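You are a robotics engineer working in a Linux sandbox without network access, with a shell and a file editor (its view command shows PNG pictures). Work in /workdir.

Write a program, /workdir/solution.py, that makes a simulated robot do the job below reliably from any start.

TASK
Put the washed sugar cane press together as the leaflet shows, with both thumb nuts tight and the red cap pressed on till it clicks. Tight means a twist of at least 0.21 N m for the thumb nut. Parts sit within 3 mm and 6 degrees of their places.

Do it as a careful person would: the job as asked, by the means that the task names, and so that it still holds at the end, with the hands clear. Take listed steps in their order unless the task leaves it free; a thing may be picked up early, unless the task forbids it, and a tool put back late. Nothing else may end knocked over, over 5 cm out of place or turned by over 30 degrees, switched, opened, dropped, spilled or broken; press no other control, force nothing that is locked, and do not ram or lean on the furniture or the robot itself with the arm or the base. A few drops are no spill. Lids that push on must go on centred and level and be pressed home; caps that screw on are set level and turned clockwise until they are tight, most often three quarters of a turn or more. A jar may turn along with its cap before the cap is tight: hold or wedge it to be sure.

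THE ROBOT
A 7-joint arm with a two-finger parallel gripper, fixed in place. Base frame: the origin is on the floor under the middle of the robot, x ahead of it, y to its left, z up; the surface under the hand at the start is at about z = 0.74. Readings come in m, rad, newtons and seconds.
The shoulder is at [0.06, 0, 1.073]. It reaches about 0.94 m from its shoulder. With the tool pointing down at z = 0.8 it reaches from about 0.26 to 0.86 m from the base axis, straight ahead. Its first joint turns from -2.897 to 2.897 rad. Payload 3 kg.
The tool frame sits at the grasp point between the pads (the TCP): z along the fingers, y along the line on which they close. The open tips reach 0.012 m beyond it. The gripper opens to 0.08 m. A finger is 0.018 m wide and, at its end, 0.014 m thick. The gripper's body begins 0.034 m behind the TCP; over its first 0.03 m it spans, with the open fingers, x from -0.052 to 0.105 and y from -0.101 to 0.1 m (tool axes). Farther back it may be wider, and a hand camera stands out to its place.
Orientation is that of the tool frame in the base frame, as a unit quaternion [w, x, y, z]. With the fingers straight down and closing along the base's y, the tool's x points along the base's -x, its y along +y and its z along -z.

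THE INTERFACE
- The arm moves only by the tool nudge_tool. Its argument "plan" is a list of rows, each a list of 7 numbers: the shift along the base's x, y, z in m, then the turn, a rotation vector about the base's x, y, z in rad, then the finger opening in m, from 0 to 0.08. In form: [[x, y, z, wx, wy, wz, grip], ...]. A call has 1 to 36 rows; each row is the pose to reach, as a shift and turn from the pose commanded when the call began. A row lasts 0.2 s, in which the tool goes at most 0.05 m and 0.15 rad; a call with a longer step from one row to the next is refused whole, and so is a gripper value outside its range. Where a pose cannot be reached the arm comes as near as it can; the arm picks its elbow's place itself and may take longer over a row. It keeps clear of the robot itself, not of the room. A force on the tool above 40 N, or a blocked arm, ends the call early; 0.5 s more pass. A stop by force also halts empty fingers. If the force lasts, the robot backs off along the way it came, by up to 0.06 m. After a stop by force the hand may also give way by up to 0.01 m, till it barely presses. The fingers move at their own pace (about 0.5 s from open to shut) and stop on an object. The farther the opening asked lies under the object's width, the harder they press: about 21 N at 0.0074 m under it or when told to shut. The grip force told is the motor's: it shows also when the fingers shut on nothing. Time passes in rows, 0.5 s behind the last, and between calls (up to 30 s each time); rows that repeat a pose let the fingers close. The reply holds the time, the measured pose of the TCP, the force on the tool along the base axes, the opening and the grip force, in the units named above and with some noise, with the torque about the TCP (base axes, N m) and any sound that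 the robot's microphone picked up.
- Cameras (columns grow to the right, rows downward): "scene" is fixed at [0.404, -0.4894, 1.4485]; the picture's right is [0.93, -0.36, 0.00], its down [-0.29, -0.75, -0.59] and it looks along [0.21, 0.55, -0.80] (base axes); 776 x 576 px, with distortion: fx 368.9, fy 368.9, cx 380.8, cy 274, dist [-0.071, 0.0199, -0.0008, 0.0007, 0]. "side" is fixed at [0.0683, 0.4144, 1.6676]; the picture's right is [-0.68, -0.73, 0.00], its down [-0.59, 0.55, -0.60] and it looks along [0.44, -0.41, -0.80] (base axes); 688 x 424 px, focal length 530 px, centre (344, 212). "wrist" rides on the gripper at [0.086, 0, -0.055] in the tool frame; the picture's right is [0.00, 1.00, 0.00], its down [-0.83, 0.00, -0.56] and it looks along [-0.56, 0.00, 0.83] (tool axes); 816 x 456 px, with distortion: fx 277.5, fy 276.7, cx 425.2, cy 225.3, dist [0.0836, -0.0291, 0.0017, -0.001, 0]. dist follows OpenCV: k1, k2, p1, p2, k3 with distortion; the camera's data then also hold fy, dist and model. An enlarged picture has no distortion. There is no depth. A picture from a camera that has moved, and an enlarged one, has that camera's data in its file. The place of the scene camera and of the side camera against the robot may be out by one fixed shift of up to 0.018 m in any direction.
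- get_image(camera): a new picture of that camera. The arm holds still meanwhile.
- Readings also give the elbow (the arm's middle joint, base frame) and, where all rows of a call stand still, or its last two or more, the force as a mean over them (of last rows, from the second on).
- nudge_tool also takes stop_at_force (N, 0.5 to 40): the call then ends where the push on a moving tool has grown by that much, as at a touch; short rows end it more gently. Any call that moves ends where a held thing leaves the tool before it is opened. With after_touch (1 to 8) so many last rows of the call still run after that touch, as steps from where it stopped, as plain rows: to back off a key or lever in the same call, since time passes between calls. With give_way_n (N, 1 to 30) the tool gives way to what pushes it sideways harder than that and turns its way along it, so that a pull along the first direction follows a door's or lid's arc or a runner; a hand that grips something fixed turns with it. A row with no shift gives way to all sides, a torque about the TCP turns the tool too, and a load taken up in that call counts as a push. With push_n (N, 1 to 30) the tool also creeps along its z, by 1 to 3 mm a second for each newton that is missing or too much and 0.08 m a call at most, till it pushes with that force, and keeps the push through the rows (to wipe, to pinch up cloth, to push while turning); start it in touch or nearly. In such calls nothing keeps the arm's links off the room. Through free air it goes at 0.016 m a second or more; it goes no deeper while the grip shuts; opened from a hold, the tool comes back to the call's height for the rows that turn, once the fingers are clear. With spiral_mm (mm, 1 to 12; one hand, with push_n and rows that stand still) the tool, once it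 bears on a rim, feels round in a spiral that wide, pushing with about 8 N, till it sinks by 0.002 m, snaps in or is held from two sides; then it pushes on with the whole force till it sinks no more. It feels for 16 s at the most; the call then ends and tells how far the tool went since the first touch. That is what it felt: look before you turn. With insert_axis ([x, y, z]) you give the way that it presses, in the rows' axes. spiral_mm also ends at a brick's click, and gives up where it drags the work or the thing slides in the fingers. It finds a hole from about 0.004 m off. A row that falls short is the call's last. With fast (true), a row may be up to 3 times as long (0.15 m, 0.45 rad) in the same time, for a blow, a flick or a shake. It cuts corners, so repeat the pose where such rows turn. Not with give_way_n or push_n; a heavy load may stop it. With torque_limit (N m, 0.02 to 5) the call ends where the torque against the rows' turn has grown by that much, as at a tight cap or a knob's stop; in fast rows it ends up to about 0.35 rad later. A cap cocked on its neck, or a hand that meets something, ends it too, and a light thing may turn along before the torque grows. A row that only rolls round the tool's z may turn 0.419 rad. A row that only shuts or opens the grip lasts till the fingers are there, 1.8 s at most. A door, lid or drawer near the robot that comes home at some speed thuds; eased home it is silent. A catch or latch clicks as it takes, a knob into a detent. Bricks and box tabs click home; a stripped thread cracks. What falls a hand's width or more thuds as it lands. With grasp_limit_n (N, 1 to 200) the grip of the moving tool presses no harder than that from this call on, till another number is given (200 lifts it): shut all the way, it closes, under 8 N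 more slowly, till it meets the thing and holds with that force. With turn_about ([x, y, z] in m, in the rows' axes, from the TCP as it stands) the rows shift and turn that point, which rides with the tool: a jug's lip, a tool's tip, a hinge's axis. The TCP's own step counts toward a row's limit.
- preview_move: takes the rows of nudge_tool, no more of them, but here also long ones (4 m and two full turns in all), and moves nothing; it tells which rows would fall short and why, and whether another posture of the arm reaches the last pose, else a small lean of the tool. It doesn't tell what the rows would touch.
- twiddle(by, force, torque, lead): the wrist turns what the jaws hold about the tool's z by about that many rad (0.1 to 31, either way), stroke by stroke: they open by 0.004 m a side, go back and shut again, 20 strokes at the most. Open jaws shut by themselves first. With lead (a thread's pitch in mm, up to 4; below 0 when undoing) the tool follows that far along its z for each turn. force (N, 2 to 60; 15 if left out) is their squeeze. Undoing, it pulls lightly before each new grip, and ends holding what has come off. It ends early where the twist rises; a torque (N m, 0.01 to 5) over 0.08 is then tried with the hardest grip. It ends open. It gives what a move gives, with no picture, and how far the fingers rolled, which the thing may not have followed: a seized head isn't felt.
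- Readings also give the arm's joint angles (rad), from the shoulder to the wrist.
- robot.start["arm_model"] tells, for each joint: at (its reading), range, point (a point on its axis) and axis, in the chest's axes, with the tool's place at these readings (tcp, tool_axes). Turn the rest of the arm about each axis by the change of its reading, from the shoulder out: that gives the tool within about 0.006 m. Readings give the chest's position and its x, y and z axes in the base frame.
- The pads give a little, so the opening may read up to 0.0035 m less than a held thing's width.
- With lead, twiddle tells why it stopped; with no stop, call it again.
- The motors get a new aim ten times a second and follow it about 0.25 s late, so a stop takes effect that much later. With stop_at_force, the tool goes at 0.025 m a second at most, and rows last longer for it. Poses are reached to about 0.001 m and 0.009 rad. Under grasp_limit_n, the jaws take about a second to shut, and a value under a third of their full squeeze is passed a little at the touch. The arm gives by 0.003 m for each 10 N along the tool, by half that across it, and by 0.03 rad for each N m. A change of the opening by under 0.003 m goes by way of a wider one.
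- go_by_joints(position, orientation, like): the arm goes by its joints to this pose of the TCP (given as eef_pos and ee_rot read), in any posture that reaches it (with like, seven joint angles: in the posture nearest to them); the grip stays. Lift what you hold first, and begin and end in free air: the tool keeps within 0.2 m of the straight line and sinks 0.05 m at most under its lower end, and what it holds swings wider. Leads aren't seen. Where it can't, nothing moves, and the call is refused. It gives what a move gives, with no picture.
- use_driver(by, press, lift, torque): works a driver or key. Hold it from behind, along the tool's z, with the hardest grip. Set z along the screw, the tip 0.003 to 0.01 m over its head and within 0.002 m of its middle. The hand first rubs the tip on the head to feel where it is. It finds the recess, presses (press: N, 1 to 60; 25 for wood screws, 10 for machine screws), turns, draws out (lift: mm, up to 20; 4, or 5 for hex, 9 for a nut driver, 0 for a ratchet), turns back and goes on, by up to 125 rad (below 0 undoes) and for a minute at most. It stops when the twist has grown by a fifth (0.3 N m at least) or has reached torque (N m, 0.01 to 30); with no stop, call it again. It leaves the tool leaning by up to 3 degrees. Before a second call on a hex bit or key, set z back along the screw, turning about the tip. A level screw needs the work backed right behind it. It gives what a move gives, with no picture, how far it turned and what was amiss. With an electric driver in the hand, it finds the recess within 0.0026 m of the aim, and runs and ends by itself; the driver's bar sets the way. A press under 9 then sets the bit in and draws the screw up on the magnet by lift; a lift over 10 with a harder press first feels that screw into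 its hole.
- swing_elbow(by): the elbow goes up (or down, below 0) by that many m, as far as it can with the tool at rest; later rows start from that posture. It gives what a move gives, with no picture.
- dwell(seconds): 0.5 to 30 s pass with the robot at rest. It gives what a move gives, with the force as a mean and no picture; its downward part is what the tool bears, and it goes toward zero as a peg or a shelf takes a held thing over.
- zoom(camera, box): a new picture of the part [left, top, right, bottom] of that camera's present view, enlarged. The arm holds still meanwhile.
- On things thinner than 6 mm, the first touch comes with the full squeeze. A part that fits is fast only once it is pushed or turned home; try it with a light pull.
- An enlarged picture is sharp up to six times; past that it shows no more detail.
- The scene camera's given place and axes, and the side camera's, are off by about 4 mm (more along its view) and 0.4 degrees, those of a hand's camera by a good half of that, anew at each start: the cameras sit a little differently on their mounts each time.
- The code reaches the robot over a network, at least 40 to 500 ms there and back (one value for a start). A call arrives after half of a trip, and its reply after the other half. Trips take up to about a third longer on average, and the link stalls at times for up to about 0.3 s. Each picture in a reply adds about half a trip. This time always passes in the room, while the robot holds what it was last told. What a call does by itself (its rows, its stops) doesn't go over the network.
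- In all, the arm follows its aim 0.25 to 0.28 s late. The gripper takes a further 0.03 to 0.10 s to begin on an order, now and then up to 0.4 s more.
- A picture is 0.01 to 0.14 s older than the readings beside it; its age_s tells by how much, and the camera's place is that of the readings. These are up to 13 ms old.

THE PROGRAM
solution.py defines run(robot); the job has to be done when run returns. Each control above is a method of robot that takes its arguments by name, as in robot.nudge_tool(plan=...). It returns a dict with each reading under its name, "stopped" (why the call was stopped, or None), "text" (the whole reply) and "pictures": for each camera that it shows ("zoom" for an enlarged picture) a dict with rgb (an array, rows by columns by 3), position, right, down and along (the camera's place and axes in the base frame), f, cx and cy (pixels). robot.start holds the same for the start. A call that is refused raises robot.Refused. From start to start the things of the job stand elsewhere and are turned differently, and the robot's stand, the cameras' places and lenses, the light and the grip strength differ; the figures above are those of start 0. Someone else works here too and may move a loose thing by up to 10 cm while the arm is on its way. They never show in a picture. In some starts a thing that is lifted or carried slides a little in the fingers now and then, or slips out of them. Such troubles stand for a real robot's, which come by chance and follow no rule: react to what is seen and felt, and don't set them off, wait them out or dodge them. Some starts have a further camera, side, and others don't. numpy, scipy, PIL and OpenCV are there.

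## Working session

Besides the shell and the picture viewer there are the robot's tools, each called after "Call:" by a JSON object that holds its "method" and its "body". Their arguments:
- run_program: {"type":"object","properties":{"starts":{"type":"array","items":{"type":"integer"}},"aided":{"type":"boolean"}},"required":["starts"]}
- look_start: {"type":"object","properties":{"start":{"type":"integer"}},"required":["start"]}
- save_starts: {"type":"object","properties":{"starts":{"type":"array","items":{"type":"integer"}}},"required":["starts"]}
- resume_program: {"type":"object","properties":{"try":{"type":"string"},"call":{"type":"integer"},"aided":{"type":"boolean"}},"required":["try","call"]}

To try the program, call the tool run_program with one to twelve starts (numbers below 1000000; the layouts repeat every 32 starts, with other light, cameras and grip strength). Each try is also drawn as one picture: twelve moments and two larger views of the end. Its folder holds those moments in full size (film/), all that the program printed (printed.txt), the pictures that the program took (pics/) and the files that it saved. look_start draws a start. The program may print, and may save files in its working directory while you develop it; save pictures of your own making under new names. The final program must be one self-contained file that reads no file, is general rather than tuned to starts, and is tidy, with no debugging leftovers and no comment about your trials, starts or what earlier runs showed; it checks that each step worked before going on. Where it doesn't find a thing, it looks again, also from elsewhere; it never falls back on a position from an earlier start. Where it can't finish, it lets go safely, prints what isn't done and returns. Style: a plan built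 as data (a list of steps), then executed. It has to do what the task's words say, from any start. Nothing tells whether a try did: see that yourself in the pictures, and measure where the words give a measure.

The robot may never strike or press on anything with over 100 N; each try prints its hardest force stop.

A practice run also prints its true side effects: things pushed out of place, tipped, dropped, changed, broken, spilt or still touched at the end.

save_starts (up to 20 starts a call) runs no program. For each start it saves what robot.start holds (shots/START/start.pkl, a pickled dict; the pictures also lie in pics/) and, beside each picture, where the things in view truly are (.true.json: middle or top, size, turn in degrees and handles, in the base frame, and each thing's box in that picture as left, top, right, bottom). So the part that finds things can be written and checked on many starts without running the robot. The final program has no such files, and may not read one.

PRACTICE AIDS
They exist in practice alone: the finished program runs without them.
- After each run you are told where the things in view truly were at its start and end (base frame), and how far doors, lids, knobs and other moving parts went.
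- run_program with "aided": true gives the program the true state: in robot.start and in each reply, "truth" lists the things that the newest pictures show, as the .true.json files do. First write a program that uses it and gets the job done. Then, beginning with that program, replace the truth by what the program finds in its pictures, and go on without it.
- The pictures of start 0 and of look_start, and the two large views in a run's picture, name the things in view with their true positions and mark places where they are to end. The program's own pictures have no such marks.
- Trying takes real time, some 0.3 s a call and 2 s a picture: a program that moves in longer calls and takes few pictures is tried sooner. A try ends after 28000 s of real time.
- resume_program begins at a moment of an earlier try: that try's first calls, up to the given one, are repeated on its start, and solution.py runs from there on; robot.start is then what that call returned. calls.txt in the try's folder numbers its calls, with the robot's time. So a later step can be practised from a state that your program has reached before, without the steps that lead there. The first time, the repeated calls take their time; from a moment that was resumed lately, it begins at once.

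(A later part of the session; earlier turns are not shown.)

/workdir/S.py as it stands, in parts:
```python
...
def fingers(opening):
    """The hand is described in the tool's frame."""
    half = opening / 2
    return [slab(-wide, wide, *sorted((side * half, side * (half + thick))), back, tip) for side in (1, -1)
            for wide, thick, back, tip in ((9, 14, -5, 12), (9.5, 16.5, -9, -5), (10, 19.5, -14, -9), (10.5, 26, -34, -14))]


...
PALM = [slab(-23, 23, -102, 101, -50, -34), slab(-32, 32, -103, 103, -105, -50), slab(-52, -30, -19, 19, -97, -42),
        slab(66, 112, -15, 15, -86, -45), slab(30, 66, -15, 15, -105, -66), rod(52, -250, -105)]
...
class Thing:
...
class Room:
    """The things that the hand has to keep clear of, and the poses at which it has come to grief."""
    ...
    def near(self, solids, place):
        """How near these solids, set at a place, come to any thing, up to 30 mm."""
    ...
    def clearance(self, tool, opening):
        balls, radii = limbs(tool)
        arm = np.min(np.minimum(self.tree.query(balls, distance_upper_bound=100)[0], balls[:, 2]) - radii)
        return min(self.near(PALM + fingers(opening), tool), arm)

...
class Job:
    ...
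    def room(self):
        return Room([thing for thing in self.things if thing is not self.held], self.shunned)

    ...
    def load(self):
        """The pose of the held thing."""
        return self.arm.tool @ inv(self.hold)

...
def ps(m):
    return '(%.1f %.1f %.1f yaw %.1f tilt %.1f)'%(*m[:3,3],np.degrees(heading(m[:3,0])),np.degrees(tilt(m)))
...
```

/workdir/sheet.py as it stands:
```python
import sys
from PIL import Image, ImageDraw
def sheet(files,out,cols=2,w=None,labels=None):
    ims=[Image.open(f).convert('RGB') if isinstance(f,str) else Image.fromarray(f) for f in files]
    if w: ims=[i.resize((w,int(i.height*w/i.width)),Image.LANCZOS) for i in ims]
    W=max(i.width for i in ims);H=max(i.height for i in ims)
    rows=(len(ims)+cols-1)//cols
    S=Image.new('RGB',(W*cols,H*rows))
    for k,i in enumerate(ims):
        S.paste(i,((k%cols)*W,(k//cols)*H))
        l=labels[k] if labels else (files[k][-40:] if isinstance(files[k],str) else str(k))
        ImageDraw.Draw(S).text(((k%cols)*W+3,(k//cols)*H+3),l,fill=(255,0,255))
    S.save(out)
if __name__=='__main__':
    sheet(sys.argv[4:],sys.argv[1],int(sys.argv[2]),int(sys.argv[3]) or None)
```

Call:
{"method": "run_program", "body": {"starts": [43,36,38,40,45,32,33,37], "aided": true}}

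```text
start 43: the program crashed; ended at 1238 s after 440 calls; force stops 0; side effects: none; picture: runs/017_start43/film.png
truly, at the start (base frame, m): juice strainer middle [0.714, 0.233, 0.751], turned -39.0 degrees; bronze bushing middle [0.327, 0.159, 0.751], turned -72.0 degrees; bronze bushing middle [0.624, 0.27, 0.751], turned 164.0 degrees; bronze bushing middle [0.558, 0.26, 0.751], turned -44.0 degrees; short roller middle [0.213, 0.362, 0.793], turned 55.0 degrees; short roller middle [0.316, 0.522, 0.764], turned -166.0 degrees; long roller middle [0.225, 0.732, 0.802], turned -138.0 degrees; top plate middle [0.494, 0.464, 0.746], turned 145.0 degrees; gear middle [0.554, 0.175, 0.747], turned 41.0 degrees; gear middle [0.734, 0.061, 0.747], turned -36.0 degrees; gear middle [0.507, 0.032, 0.747], turned 157.0 degrees; crank middle [0.113, 0.521, 0.771], turned 106.0 degrees; thumb nut middle [0.244, 0.233, 0.746], turned -109.0 degrees; thumb nut middle [0.451, 0.125, 0.746], turned 107.0 degrees; crank cap middle [0.636, 0.102, 0.748], turned -88.0 degrees; roller holder middle [0.209, 0.63, 0.75], turned -47.0 degrees
truly, at the end (base frame, m): juice strainer middle [0.36, 0.332, 0.792], turned 5.0 degrees; bronze bushing middle [0.447, 0.368, 0.793], turned 57.0 degrees; bronze bushing middle [0.396, 0.419, 0.793], turned -175.0 degrees; bronze bushing middle [0.399, 0.37, 0.793], turned -93.0 degrees; short roller middle [0.397, 0.419, 0.839], turned 55.0 degrees; short roller middle [0.446, 0.369, 0.839], turned 107.0 degrees; long roller middle [0.399, 0.37, 0.848], turned -135.0 degrees; top plate middle [0.535, 0.399, 0.802], turned -143.0 degrees; gear middle [0.554, 0.175, 0.747], turned 41.0 degrees; gear middle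 [0.734, 0.061, 0.747], turned -36.0 degrees; gear middle [0.507, 0.032, 0.747], turned 157.0 degrees; crank middle [0.113, 0.521, 0.771], turned 106.0 degrees; thumb nut middle [0.244, 0.233, 0.746], turned -109.0 degrees; thumb nut middle [0.451, 0.125, 0.746], turned 107.0 degrees; crank cap middle [0.636, 0.102, 0.748], turned -88.0 degrees; paper cup carton middle [0.962, 0.297, 0.825], turned -48.0 degrees
strainer: the fingers met something on their way down to the strainer
strainer: the strainer slipped out of the fingers
plate: the plate slipped out of the fingers
plate: the plate slipped out of the fingers
plate: no plate was found
plate: no plate was found
plate: no plate was found
plate: no plate was found
plate: no plate was found
too many troubles

start 36: the program ran to its end; ended at 587 s after 229 calls; force stops 0; side effects: none; picture: runs/017_start36/film.png
truly, at the start (base frame, m): juice strainer middle [0.585, 0.14, 0.751], turned 20.0 degrees; bronze bushing middle [0.779, 0.194, 0.751], turned 24.0 degrees; bronze bushing middle [0.686, 0.162, 0.751], turned -83.0 degrees; bronze bushing middle [0.665, 0.36, 0.751], turned 14.0 degrees; short roller middle [0.273, 0.289, 0.793], turned -20.0 degrees; short roller middle [0.599, 0.46, 0.793], turned 171.0 degrees; long roller middle [0.36, 0.266, 0.802], turned 29.0 degrees; top plate middle [0.326, 0.423, 0.746], turned -53.0 degrees; gear middle [0.604, -0.031, 0.747], turned 104.0 degrees; gear middle [0.727, -0.11, 0.747], turned -154.0 degrees; gear middle [0.776, 0.083, 0.747], turned 93.0 degrees; crank middle [0.18, 0.413, 0.771], turned -3.0 degrees; thumb nut middle [0.495, 0.156, 0.746], turned -159.0 degrees; thumb nut middle [0.42, 0.22, 0.746], turned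 -68.0 degrees; crank cap middle [0.903, 0.092, 0.748], turned 50.0 degrees
truly, at the end (base frame, m): juice strainer middle [0.503, 0.262, 0.792], turned -51.0 degrees; bronze bushing middle [0.572, 0.32, 0.793], turned 113.0 degrees; bronze bushing middle [0.537, 0.348, 0.793], turned -83.0 degrees; bronze bushing middle [0.54, 0.299, 0.793], turned 4.0 degrees; short roller middle [0.273, 0.289, 0.793], turned -20.0 degrees; short roller middle [0.473, 0.543, 0.793], turned -170.0 degrees; long roller middle [0.36, 0.266, 0.802], turned 29.0 degrees; top plate middle [0.326, 0.423, 0.746], turned -53.0 degrees; gear middle [0.604, -0.031, 0.747], turned 104.0 degrees; gear middle [0.727, -0.11, 0.747], turned -154.0 degrees; gear middle [0.776, 0.083, 0.747], turned 93.0 degrees; crank middle [0.18, 0.413, 0.771], turned -3.0 degrees; thumb nut middle [0.495, 0.156, 0.746], turned -159.0 degrees; thumb nut middle [0.42, 0.22, 0.746], turned -68.0 degrees; crank cap middle [0.903, 0.092, 0.748], turned 50.0 degrees; paper cup carton middle [1.103, 0.226, 0.825], turned -48.0 degrees
bushing: the bushing slipped out of the fingers
bushing: the hand finds no way to grip the bushing
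bushing: the hand finds no way to grip the bushing
bushing: the hand finds no way to grip the bushing
bushing: the hand finds no way to grip the bushing
bushing: the hand finds no way to grip the bushing
bushing: the hand finds no way to grip the bushing
Giving up: the bushing could not be fitted. Not done: bushing, short roller, short roller, long roller, plate, nut, nut, gear, gear, gear, crank, cap.

start 38: the program ran to its end; ended at 671 s after 269 calls; force stops 0; side effects: none; picture: runs/017_start38/film.png
truly, at the start (base frame, m): juice strainer middle [0.526, -0.1, 0.751], turned -82.0 degrees; bronze bushing middle [0.626, -0.044, 0.751], turned -174.0 degrees; bronze bushing middle [0.623, -0.143, 0.751], turned -99.0 degrees; bronze bushing middle [0.718, -0.234, 0.751], turned -66.0 degrees; short roller middle [0.48, 0.076, 0.793], turned 65.0 degrees; short roller middle [0.728, 0.311, 0.793], turned -133.0 degrees; long roller middle [0.724, 0.527, 0.802], turned 27.0 degrees; top plate middle [0.515, 0.453, 0.746], turned -117.0 degrees; gear middle [0.516, -0.307, 0.747], turned 103.0 degrees; gear middle [0.823, -0.255, 0.747], turned 174.0 degrees; gear middle [0.695, -0.097, 0.747], turned -158.0 degrees; crank middle [0.398, 0.337, 0.771], turned 96.0 degrees; thumb nut middle [0.421, 0.229, 0.746], turned -38.0 degrees; thumb nut middle [0.454, -0.011, 0.746], turned -110.0 degrees; crank cap middle [0.542, -0.186, 0.748], turned 133.0 degrees
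truly, at the end (base frame, m): juice strainer middle [0.54, 0.13, 0.792], turned -111.0 degrees; bronze bushing middle [0.594, 0.129, 0.793], turned 56.0 degrees; bronze bushing middle [0.545, 0.19, 0.791], turned 33.0 degrees; bronze bushing middle [0.718, -0.234, 0.751], turned -66.0 degrees; short roller middle [0.52, -0.071, 0.793], turned 71.0 degrees; short roller middle [0.728, 0.311, 0.793], turned -133.0 degrees; long roller middle [0.724, 0.527, 0.802], turned 27.0 degrees; top plate middle [0.515, 0.453, 0.746], turned -117.0 degrees; gear middle [0.516, -0.307, 0.747], turned 103.0 degrees; gear middle [0.823, -0.255, 0.747], turned 174.0 degrees; gear middle [0.695, -0.097, 0.747], turned -158.0 degrees; crank middle [0.398, 0.337, 0.771], turned 96.0 degrees; thumb nut middle [0.419, 0.49, 0.746], turned 91.0 degrees; thumb nut middle [0.454, -0.011, 0.746], turned -110.0 degrees; crank cap middle [0.542, -0.186, 0.748], turned 133.0 degrees; paper cup carton middle [0.94, -0.32, 0.825], turned -93.0 degrees
bushing: the bushing slipped out of the fingers
bushing: the hand finds no way to grip the bushing
bushing: the hand finds no way to grip the bushing
bushing: the hand finds no way to grip the bushing
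bushing: the hand finds no way to grip the bushing
bushing: the hand finds no way to grip the bushing
bushing: the hand finds no way to grip the bushing
Giving up: the bushing could not be fitted. Not done: bushing, bushing, short roller, short roller, long roller, plate, nut, nut, gear, gear, gear, crank, cap.

start 40: the program ran to its end; ended at 1755 s after 492 calls; force stops 0; side effects: none; picture: runs/017_start40/film.png
truly, at the start (base frame, m): juice strainer middle [0.773, -0.465, 0.751], turned 169.0 degrees; bronze bushing middle [0.467, -0.158, 0.751], turned 103.0 degrees; bronze bushing middle [0.579, -0.346, 0.751], turned -162.0 degrees; bronze bushing middle [0.484, -0.329, 0.751], turned 143.0 degrees; short roller middle [0.772, 0.01, 0.793], turned 52.0 degrees; short roller middle [0.82, 0.149, 0.793], turned -122.0 degrees; long roller middle [0.427, 0.178, 0.802], turned -53.0 degrees; top plate middle [0.556, 0.244, 0.746], turned -78.0 degrees; gear middle [0.682, -0.311, 0.747], turned 15.0 degrees; gear middle [0.498, -0.444, 0.747], turned -99.0 degrees; gear middle [0.756, -0.115, 0.747], turned -7.0 degrees; crank middle [0.489, -0.073, 0.771], turned -174.0 degrees; thumb nut middle [0.607, -0.271, 0.746], turned 144.0 degrees; thumb nut middle [0.628, -0.625, 0.746], turned -4.0 degrees; crank cap middle [0.516, -0.136, 0.748], turned -124.0 degrees
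truly, at the end (base frame, m): juice strainer middle [0.59, -0.12, 0.792], turned 159.0 degrees; bronze bushing middle [0.644, -0.121, 0.793], turned 85.0 degrees; bronze bushing middle [0.676, -0.084, 0.793], turned -152.0 degrees; bronze bushing middle [0.676, -0.156, 0.793], turned -95.0 degrees; short roller middle [0.676, -0.085, 0.839], turned 75.0 degrees; short roller middle [0.676, -0.156, 0.839], turned -117.0 degrees; long roller middle [0.644, -0.12, 0.849], turned -33.0 degrees; top plate middle [0.659, -0.12, 0.867], turned -90.0 degrees; gear middle [0.644, -0.12, 0.88], turned -151.0 degrees; gear middle [0.676, -0.085, 0.88], turned -39.0 degrees; gear middle [0.676, -0.156, 0.88], turned -111.0 degrees; crank middle [0.601, -0.142, 0.916], turned -153.0 degrees; thumb nut middle [0.66, -0.032, 0.879], turned -167.0 degrees; thumb nut middle [0.66, -0.208, 0.879], turned 2.0 degrees; crank cap middle [0.644, -0.12, 0.91], turned -94.0 degrees; leaflet middle [0.933, -0.132, 0.873], turned -94.0 degrees
bushing: the bushing slipped out of the fingers
nut: the nut did not come tight
nut: the nut slipped out of the fingers
The press is put together.

start 45: the program ran to its end; ended at 791 s after 264 calls; force stops 0; side effects: none; picture: runs/017_start45/film.png
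truly, at the start (base frame, m): juice strainer middle [0.356, -0.382, 0.751], turned 43.0 degrees; bronze bushing middle [0.413, -0.129, 0.751], turned 156.0 degrees; bronze bushing middle [0.422, -0.348, 0.751], turned -20.0 degrees; bronze bushing middle [0.369, -0.04, 0.751], turned 153.0 degrees; short roller middle [0.656, 0.073, 0.793], turned -118.0 degrees; short roller middle [0.428, 0.17, 0.793], turned 101.0 degrees; long roller middle [0.638, -0.002, 0.802], turned -30.0 degrees; top plate middle [0.335, 0.122, 0.746], turned -82.0 degrees; gear middle [0.801, -0.291, 0.747], turned -28.0 degrees; gear middle [0.492, -0.231, 0.747], turned 161.0 degrees; gear middle [0.706, -0.236, 0.747], turned -46.0 degrees; crank middle [0.43, 0.377, 0.771], turned -24.0 degrees; thumb nut middle [0.583, -0.204, 0.746], turned -23.0 degrees; thumb nut middle [0.682, -0.125, 0.746], turned 22.0 degrees; crank cap middle [0.443, -0.072, 0.748], turned 159.0 degrees; roller holder middle [0.59, 0.28, 0.75], turned -90.0 degrees
truly, at the end (base frame, m): juice strainer middle [0.49, -0.02, 0.792], turned 53.0 degrees; bronze bushing middle [0.544, -0.02, 0.793], turned 86.0 degrees; bronze bushing middle [0.542, -0.184, 0.751], turned -39.0 degrees; bronze bushing middle [0.369, -0.04, 0.751], turned 153.0 degrees; short roller middle [0.656, 0.073, 0.793], turned -118.0 degrees; short roller middle [0.428, 0.17, 0.793], turned 101.0 degrees; long roller middle [0.638, -0.002, 0.802], turned -30.0 degrees; top plate middle [0.335, 0.122, 0.746], turned -82.0 degrees; gear middle [0.801, -0.291, 0.747], turned -28.0 degrees; gear middle [0.399, -0.322, 0.747], turned 105.0 degrees; gear middle [0.706, -0.236, 0.747], turned -46.0 degrees; crank middle [0.43, 0.377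, 0.771], turned -24.0 degrees; thumb nut middle [0.628, -0.32, 0.746], turned -133.0 degrees; thumb nut middle [0.682, -0.125, 0.746], turned 22.0 degrees; crank cap middle [0.443, -0.072, 0.748], turned 159.0 degrees; paper cup carton middle [0.89, -0.47, 0.825], turned -93.0 degrees
bushing: the bushing slipped out of the fingers
bushing: the bushing slipped out of the fingers
bushing: the gear slipped out of the fingers
bushing: the hand finds no way to grip the bushing
bushing: the hand finds no way to grip the bushing
bushing: the hand finds no way to grip the bushing
bushing: the hand finds no way to grip the bushing
Giving up: the bushing could not be fitted. Not done: bushing, bushing, short roller, short roller, long roller, plate, nut, nut, gear, gear, gear, crank, cap.

start 32: the program ran to its end; ended at 696 s after 253 calls; force stops 1, the hardest at 40 N; side effects: none; picture: runs/017_start32/film.png
truly, at the start (base frame, m): juice strainer middle [0.532, -0.345, 0.751], turned -131.0 degrees; bronze bushing middle [0.7, 0.006, 0.751], turned -61.0 degrees; bronze bushing middle [0.558, -0.431, 0.751], turned -84.0 degrees; bronze bushing middle [0.39, -0.034, 0.751], turned 98.0 degrees; short roller middle [0.385, 0.284, 0.793], turned -67.0 degrees; short roller middle [0.832, 0.341, 0.762], turned 70.0 degrees; long roller middle [0.731, 0.094, 0.802], turned -6.0 degrees; top plate middle [0.545, 0.226, 0.746], turned -85.0 degrees; gear middle [0.446, -0.219, 0.747], turned -126.0 degrees; gear middle [0.715, -0.128, 0.747], turned -83.0 degrees; gear middle [0.561, -0.206, 0.747], turned 155.0 degrees; crank middle [0.475, 0.212, 0.771], turned -87.0 degrees; thumb nut middle [0.395, 0.103, 0.746], turned 48.0 degrees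; thumb nut middle [0.49, -0.075, 0.746], turned -147.0 degrees; crank cap middle [0.437, -0.351, 0.748], turned 73.0 degrees
truly, at the end (base frame, m): juice strainer middle [0.54, -0.02, 0.792], turned -131.0 degrees; bronze bushing middle [0.593, -0.02, 0.793], turned -51.0 degrees; bronze bushing middle [0.558, -0.431, 0.751], turned -84.0 degrees; bronze bushing middle [0.571, 0.005, 0.791], turned 122.0 degrees; short roller middle [0.385, 0.284, 0.793], turned -67.0 degrees; short roller middle [0.832, 0.341, 0.762], turned 70.0 degrees; long roller middle [0.731, 0.094, 0.802], turned -6.0 degrees; top plate middle [0.545, 0.226, 0.746], turned -85.0 degrees; gear middle [0.446, -0.219, 0.747], turned -126.0 degrees; gear middle [0.715, -0.128, 0.747], turned -83.0 degrees; gear middle [0.561, -0.206, 0.747], turned 155.0 degrees; crank middle [0.475, 0.212, 0.771], turned -87.0 degrees; thumb nut middle [0.395, 0.103, 0.746], turned 48.0 degrees; thumb nut middle [0.46, -0.1, 0.746], turned -147.0 degrees; crank cap middle [0.437, -0.351, 0.748], turned 73.0 degrees; paper cup carton middle [0.94, -0.47, 0.825], turned -93.0 degrees
bushing: the bushing slipped out of the fingers
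bushing: the hand finds no way to grip the bushing
bushing: the hand finds no way to grip the bushing
bushing: the hand finds no way to grip the bushing
bushing: the hand finds no way to grip the bushing
bushing: the hand finds no way to grip the bushing
bushing: the hand finds no way to grip the bushing
Giving up: the bushing could not be fitted. Not done: bushing, bushing, short roller, short roller, long roller, plate, nut, nut, gear, gear, gear, crank, cap.

start 33: the program ran to its end; ended at 1295 s after 463 calls; force stops 0; side effects: none; picture: runs/017_start33/film.png
truly, at the start (base frame, m): juice strainer middle [0.666, -0.039, 0.751], turned -176.0 degrees; bronze bushing middle [0.803, 0.311, 0.751], turned 78.0 degrees; bronze bushing middle [0.503, 0.21, 0.751], turned -119.0 degrees; bronze bushing middle [0.355, 0.316, 0.751], turned 30.0 degrees; short roller middle [0.051, 0.625, 0.793], turned 124.0 degrees; short roller middle [0.293, 0.293, 0.793], turned 138.0 degrees; long roller middle [0.477, 0.556, 0.802], turned -146.0 degrees; top plate middle [0.103, 0.461, 0.746], turned 138.0 degrees; gear middle [0.558, 0.433, 0.747], turned 111.0 degrees; gear middle [0.654, 0.238, 0.747], turned 178.0 degrees; gear middle [0.569, 0.136, 0.747], turned 29.0 degrees; crank middle [0.225, 0.53, 0.771], turned 122.0 degrees; thumb nut middle [0.717, 0.097, 0.746], turned -60.0 degrees; thumb nut middle [0.424, 0.14, 0.746], turned -5.0 degrees; crank cap middle [0.479, 0.094, 0.748], turned -33.0 degrees; roller holder middle [0.29, 0.615, 0.75], turned -45.0 degrees
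truly, at the end (base frame, m): juice strainer middle [0.431, 0.333, 0.792], turned -171.0 degrees; bronze bushing middle [0.518, 0.369, 0.793], turned -52.0 degrees; bronze bushing middle [0.466, 0.419, 0.793], turned -84.0 degrees; bronze bushing middle [0.469, 0.371, 0.793], turned 66.0 degrees; short roller middle [0.518, 0.369, 0.84], turned 75.0 degrees; short roller middle [0.466, 0.419, 0.839], turned 178.0 degrees; long roller middle [0.469, 0.371, 0.849], turned -111.0 degrees; top plate middle [0.48, 0.383, 0.867], turned -45.0 degrees; gear middle [0.518, 0.369, 0.88], turned -170.0 degrees; gear middle [0.469, 0.371, 0.88], turned -116.0 degrees; gear middle [0.466, 0.419, 0.88], turned 52.0 degrees; crank middle [0.453, 0.325, 0.916], turned -109.0 degrees; thumb nut middle [0.543, 0.32, 0.879], turned 5.0 degrees; thumb nut middle [0.418, 0.444, 0.879], turned -36.0 degrees; crank cap middle [0.469, 0.371, 0.91], turned 27.0 degrees; leaflet middle [0.694, 0.571, 0.873], turned -43.0 degrees
bushing: the bushing slipped out of the fingers
bushing: the bushing slipped out of the fingers
bushing: the arm was held up on its way (it fell short)
The press is put together.

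start 37: the program ran to its end; ended at 646 s after 226 calls; force stops 0; side effects: none; picture: runs/017_start37/film.png
truly, at the start (base frame, m): juice strainer middle [0.487, -0.146, 0.751], turned 137.0 degrees; bronze bushing middle [0.615, -0.382, 0.751], turned 167.0 degrees; bronze bushing middle [0.558, -0.47, 0.751], turned 68.0 degrees; bronze bushing middle [0.485, -0.374, 0.751], turned 93.0 degrees; short roller middle [0.466, 0.209, 0.793], turned -39.0 degrees; short roller middle [0.555, 0.348, 0.793], turned -126.0 degrees; long roller middle [0.495, -0.012, 0.802], turned 47.0 degrees; top plate middle [0.654, 0.196, 0.746], turned -91.0 degrees; gear middle [0.83, -0.165, 0.747], turned 53.0 degrees; gear middle [0.817, -0.424, 0.747], turned 165.0 degrees; gear middle [0.646, -0.238, 0.747], turned 42.0 degrees; crank middle [0.557, 0.202, 0.771], turned -77.0 degrees; thumb nut middle [0.586, -0.131, 0.746], turned 164.0 degrees; thumb nut middle [0.771, -0.499, 0.746], turned 39.0 degrees; crank cap middle [0.565, -0.371, 0.748], turned -71.0 degrees
truly, at the end (base frame, m): juice strainer middle [0.64, -0.07, 0.792], turned 97.0 degrees; bronze bushing middle [0.694, -0.07, 0.793], turned 127.0 degrees; bronze bushing middle [0.741, -0.145, 0.793], turned 176.0 degrees; bronze bushing middle [0.726, -0.034, 0.793], turned -7.0 degrees; short roller middle [0.466, 0.209, 0.793], turned -39.0 degrees; short roller middle [0.555, 0.348, 0.793], turned -126.0 degrees; long roller middle [0.495, -0.012, 0.802], turned 47.0 degrees; top plate middle [0.654, 0.196, 0.746], turned -91.0 degrees; gear middle [0.83, -0.165, 0.747], turned 53.0 degrees; gear middle [0.817, -0.424, 0.747], turned 165.0 degrees; gear middle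 [0.683, -0.292, 0.747], turned -45.0 degrees; crank middle [0.557, 0.202, 0.771], turned -77.0 degrees; thumb nut middle [0.586, -0.131, 0.746], turned 164.0 degrees; thumb nut middle [0.771, -0.499, 0.746], turned 39.0 degrees; crank cap middle [0.565, -0.371, 0.748], turned -71.0 degrees
bushing: the bushing slipped out of the fingers
bushing: the hand finds no way to grip the bushing
bushing: the hand finds no way to grip the bushing
bushing: the hand finds no way to grip the bushing
bushing: the hand finds no way to grip the bushing
bushing: the hand finds no way to grip the bushing
bushing: the hand finds no way to grip the bushing
Giving up: the bushing could not be fitted. Not done: bushing, short roller, short roller, long roller, plate, nut, nut, gear, gear, gear, crank, cap.
```

```bash
cd /workdir && cat > st.py <<'EOF'
from t10 import *
def state(run,s,n=None):
    fs=sorted(glob.glob(f'runs/{run}_start{s}/survey*.pkl'),key=lambda f:int(f.split('survey')[1][:-4])); d=pickle.load(open(fs[-1] if n is None else fs[n-1],'rb'))
    return [Thing(*t) for t in d['things']],d['press']
def why(room,tool,op): return [(t.kind,round(Room([t]).near(fingers(op),tool)),round(Room([t]).near(PALM,tool)),round(Room([t]).clearance(tool,op))) for t in room.things if Room([t]).clearance(tool,op)<3]
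EOF
for s in 36 38 45 32 37; do echo == $s; grep -E "^DROP |hunt| grip |TROUBLE" runs/017_start$s/log.txt | grep -A9 -m1 "^DROP " | cut -c1-150 | grep -v "finds no way" | tail -4;  done; python3 -c "
from st import *
for s in (36,38,45,32,37):
    T,P=state('017',s); print(s,[(ps(inv(P)@t.place),(inv(P)@t.place)[:3,2].round(2).tolist()) for t in T if t.kind=='bushing' and not t.fixed and abs((inv(P)@t.place)[1,3])<220])"; python3 sheet.py tmp/a.png 2 640 runs/017_start{36,38,32,37}/hunt1.jpg  runs/017_start45/hunt{2,3}.jpg
```

```text
== 36
TROUBLE the bushing slipped out of the fingers
  hunt1 bushing 0.51 (582.0 325.9 54.6 yaw 120.2 tilt 91.6) bushing 0.50 (581.9 325.9 54.7 yaw 115.9 tilt 91.6)
 grip short roller (596.9 462.6 99.0 roll 44.5 lean 0.0,-0.0) [0.0, 0.0, 99.0] 29 1.02 (472.4 545.1 0.0 yaw 60.0 tilt 0.0)
 grip short roller (598.2 460.9 99.0 roll 44.7 lean 0.0,-0.0) [0.0, 0.0, 99.0] 29 1.02 (472.4 545.1 0.0 yaw 60.0 tilt 0.0)
== 38
 grip nut (422.3 228.8 14.0 roll -62.1 lean -0.0,-0.0) [0.0, 0.0, 14.0] 46 1.92 (420.0 489.5 0.0 yaw 130.0 tilt 0.0)
 grip short roller (480.3 75.4 99.0 roll 30.0 lean 0.0,-0.0) [0.0, 0.0, 99.0] 29 1.02 (521.3 -70.2 0.0 yaw -0.0 tilt 0.0)
 grip short roller (480.6 75.7 99.0 roll 29.9 lean 0.0,-0.0) [0.0, 0.0, 99.0] 29 1.02 (521.3 -70.2 0.0 yaw -0.0 tilt 0.0)
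  hunt2 bushing -0.22 (603.0 120.7 69.3 yaw 17.4 tilt 65.9) bushing -0.24 (582.2 135.6 74.1 yaw 26.0 tilt 69.8)
== 45
 grip gear (493.3 -231.5 14.0 roll 83.6 lean 0.0,-0.0) [0.0, 0.0, 14.0] 71 1.28 (409.2 -319.4 0.0 yaw -45.0 tilt 0.0)
DROP gear 11 13 [-148.74, -299.28, 45.7]
TROUBLE the gear slipped out of the fingers
  hunt7 bushing -0.11 (540.9 -20.8 78.6 yaw -154.2 tilt 168.5) bushing -0.13 (543.7 -19.3 78.8 yaw -0.2 tilt 178.4)
== 32
 grip nut (488.5 -75.3 17.0 roll 10.1 lean 0.9,-4.9) [-0.26, 0.0, 16.99] 36 5.7 (459.6 -99.6 0.0 yaw 0.0 tilt 0.0)
 grip nut (489.0 -74.4 17.0 roll 10.0 lean 0.9,-4.9) [-0.26, 0.0, 16.99] 36 6.18 (459.6 -99.6 0.0 yaw 0.0 tilt 0.0)
  hunt2 bushing 0.17 (567.6 6.7 75.3 yaw 0.7 tilt 166.3) bushing -0.00 (570.7 10.0 82.5 yaw -101.4 tilt 167.6)
  hunt3 bushing -0.15 (582.8 5.0 65.5 yaw 0.7 tilt 65.9) bushing -0.18 (587.4 -25.9 77.2 yaw -50.7 tilt 153.5)
== 37
TROUBLE the bushing slipped out of the fingers
  hunt1 bushing 0.59 (590.9 -128.5 22.4 yaw -101.1 tilt 158.9) bushing 0.54 (587.1 -128.3 23.6 yaw 0.0 tilt 170.2)
 grip gear (645.2 -239.2 14.0 roll 109.6 lean 4.7,1.7) [0.0, 0.0, 14.0] 71 2.03 (680.9 -290.9 0.0 yaw -75.0 tilt 0.0)
 grip gear (645.6 -239.1 14.0 roll 110.0 lean 4.7,1.7) [0.0, 0.0, 14.0] 71 2.03 (680.9 -290.9 0.0 yaw -75.0 tilt 0.0)
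36 [('(31.4 -12.2 54.6 yaw 74.9 tilt 91.6)', [-0.93, 0.38, -0.03])]
38 [('(-65.0 59.3 63.3 yaw -0.0 tilt 178.7)', [0.01, 0.02, -1.0])]
45 [('(-16.9 -164.4 22.3 yaw -0.0 tilt 179.8)', [0.0, 0.0, -1.0]), ('(-190.4 -20.5 0.0 yaw 0.0 tilt 0.0)', [0.0, 0.0, 1.0])]
32 [('(-38.9 24.6 39.8 yaw -0.2 tilt 1.2)', [0.01, 0.01, 1.0])]
37 [('(-119.4 -57.3 22.4 yaw -101.4 tilt 158.9)', [-0.31, -0.18, -0.93])]
```

View /workdir/tmp/a.png

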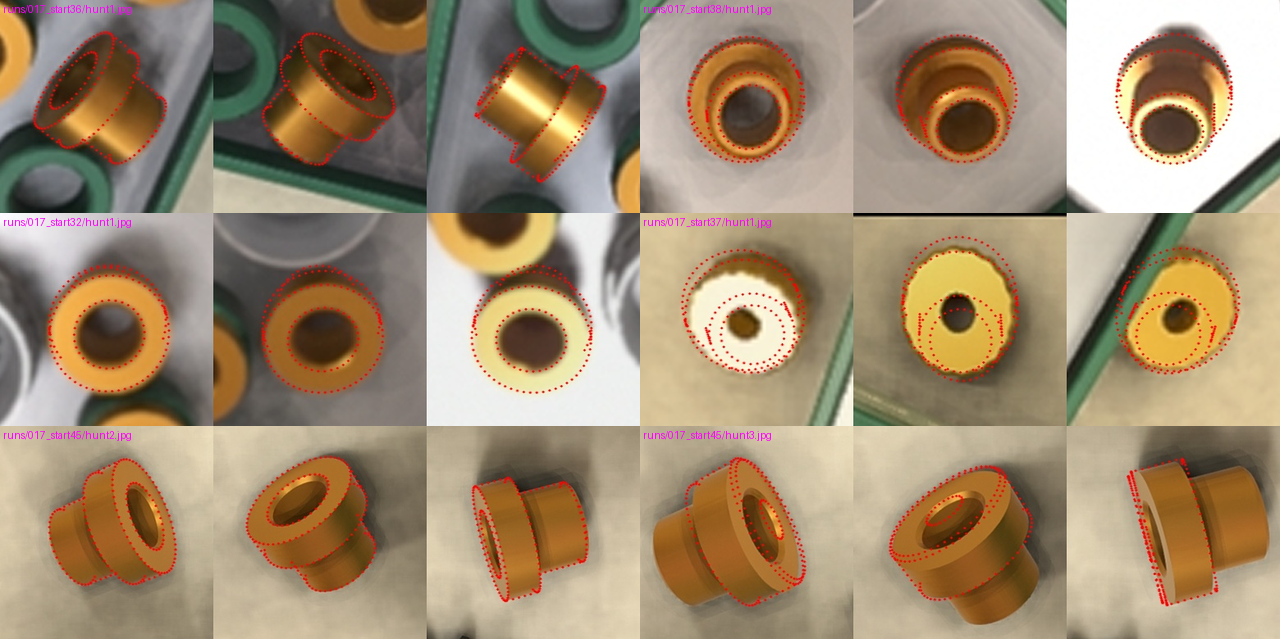

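```bash
cd /workdir && wc -l src/*.py && ls
```

```text
   69 src/dev.py
  334 src/p1_geometry.py
  211 src/p2_vision.py
  213 src/p3_detect.py
  187 src/p4_arm.py
  253 src/p5_plan.py
  550 src/p6_job.py
 1817 total
S.py
build.py
d1.py
drops.py
e1.py
fitlib.py
fits.py
holds.py
lay.py
lib0.py
m1.py
m2.py
m3.py
pic.py
pics
plot.py
rep.py
runs
scen_drop.py
scen_slip.py
sheet.py
shots
solution.py
src
src_bak_s4
st.py
start0
t1.py
t10.py
t11.py
t12.py
t13.py
t14.py
t15.py
t16.py
t2.py
t3.py
t4.py
t5.py
t6.py
t7.py
t8.py
t9.py
tmp
```

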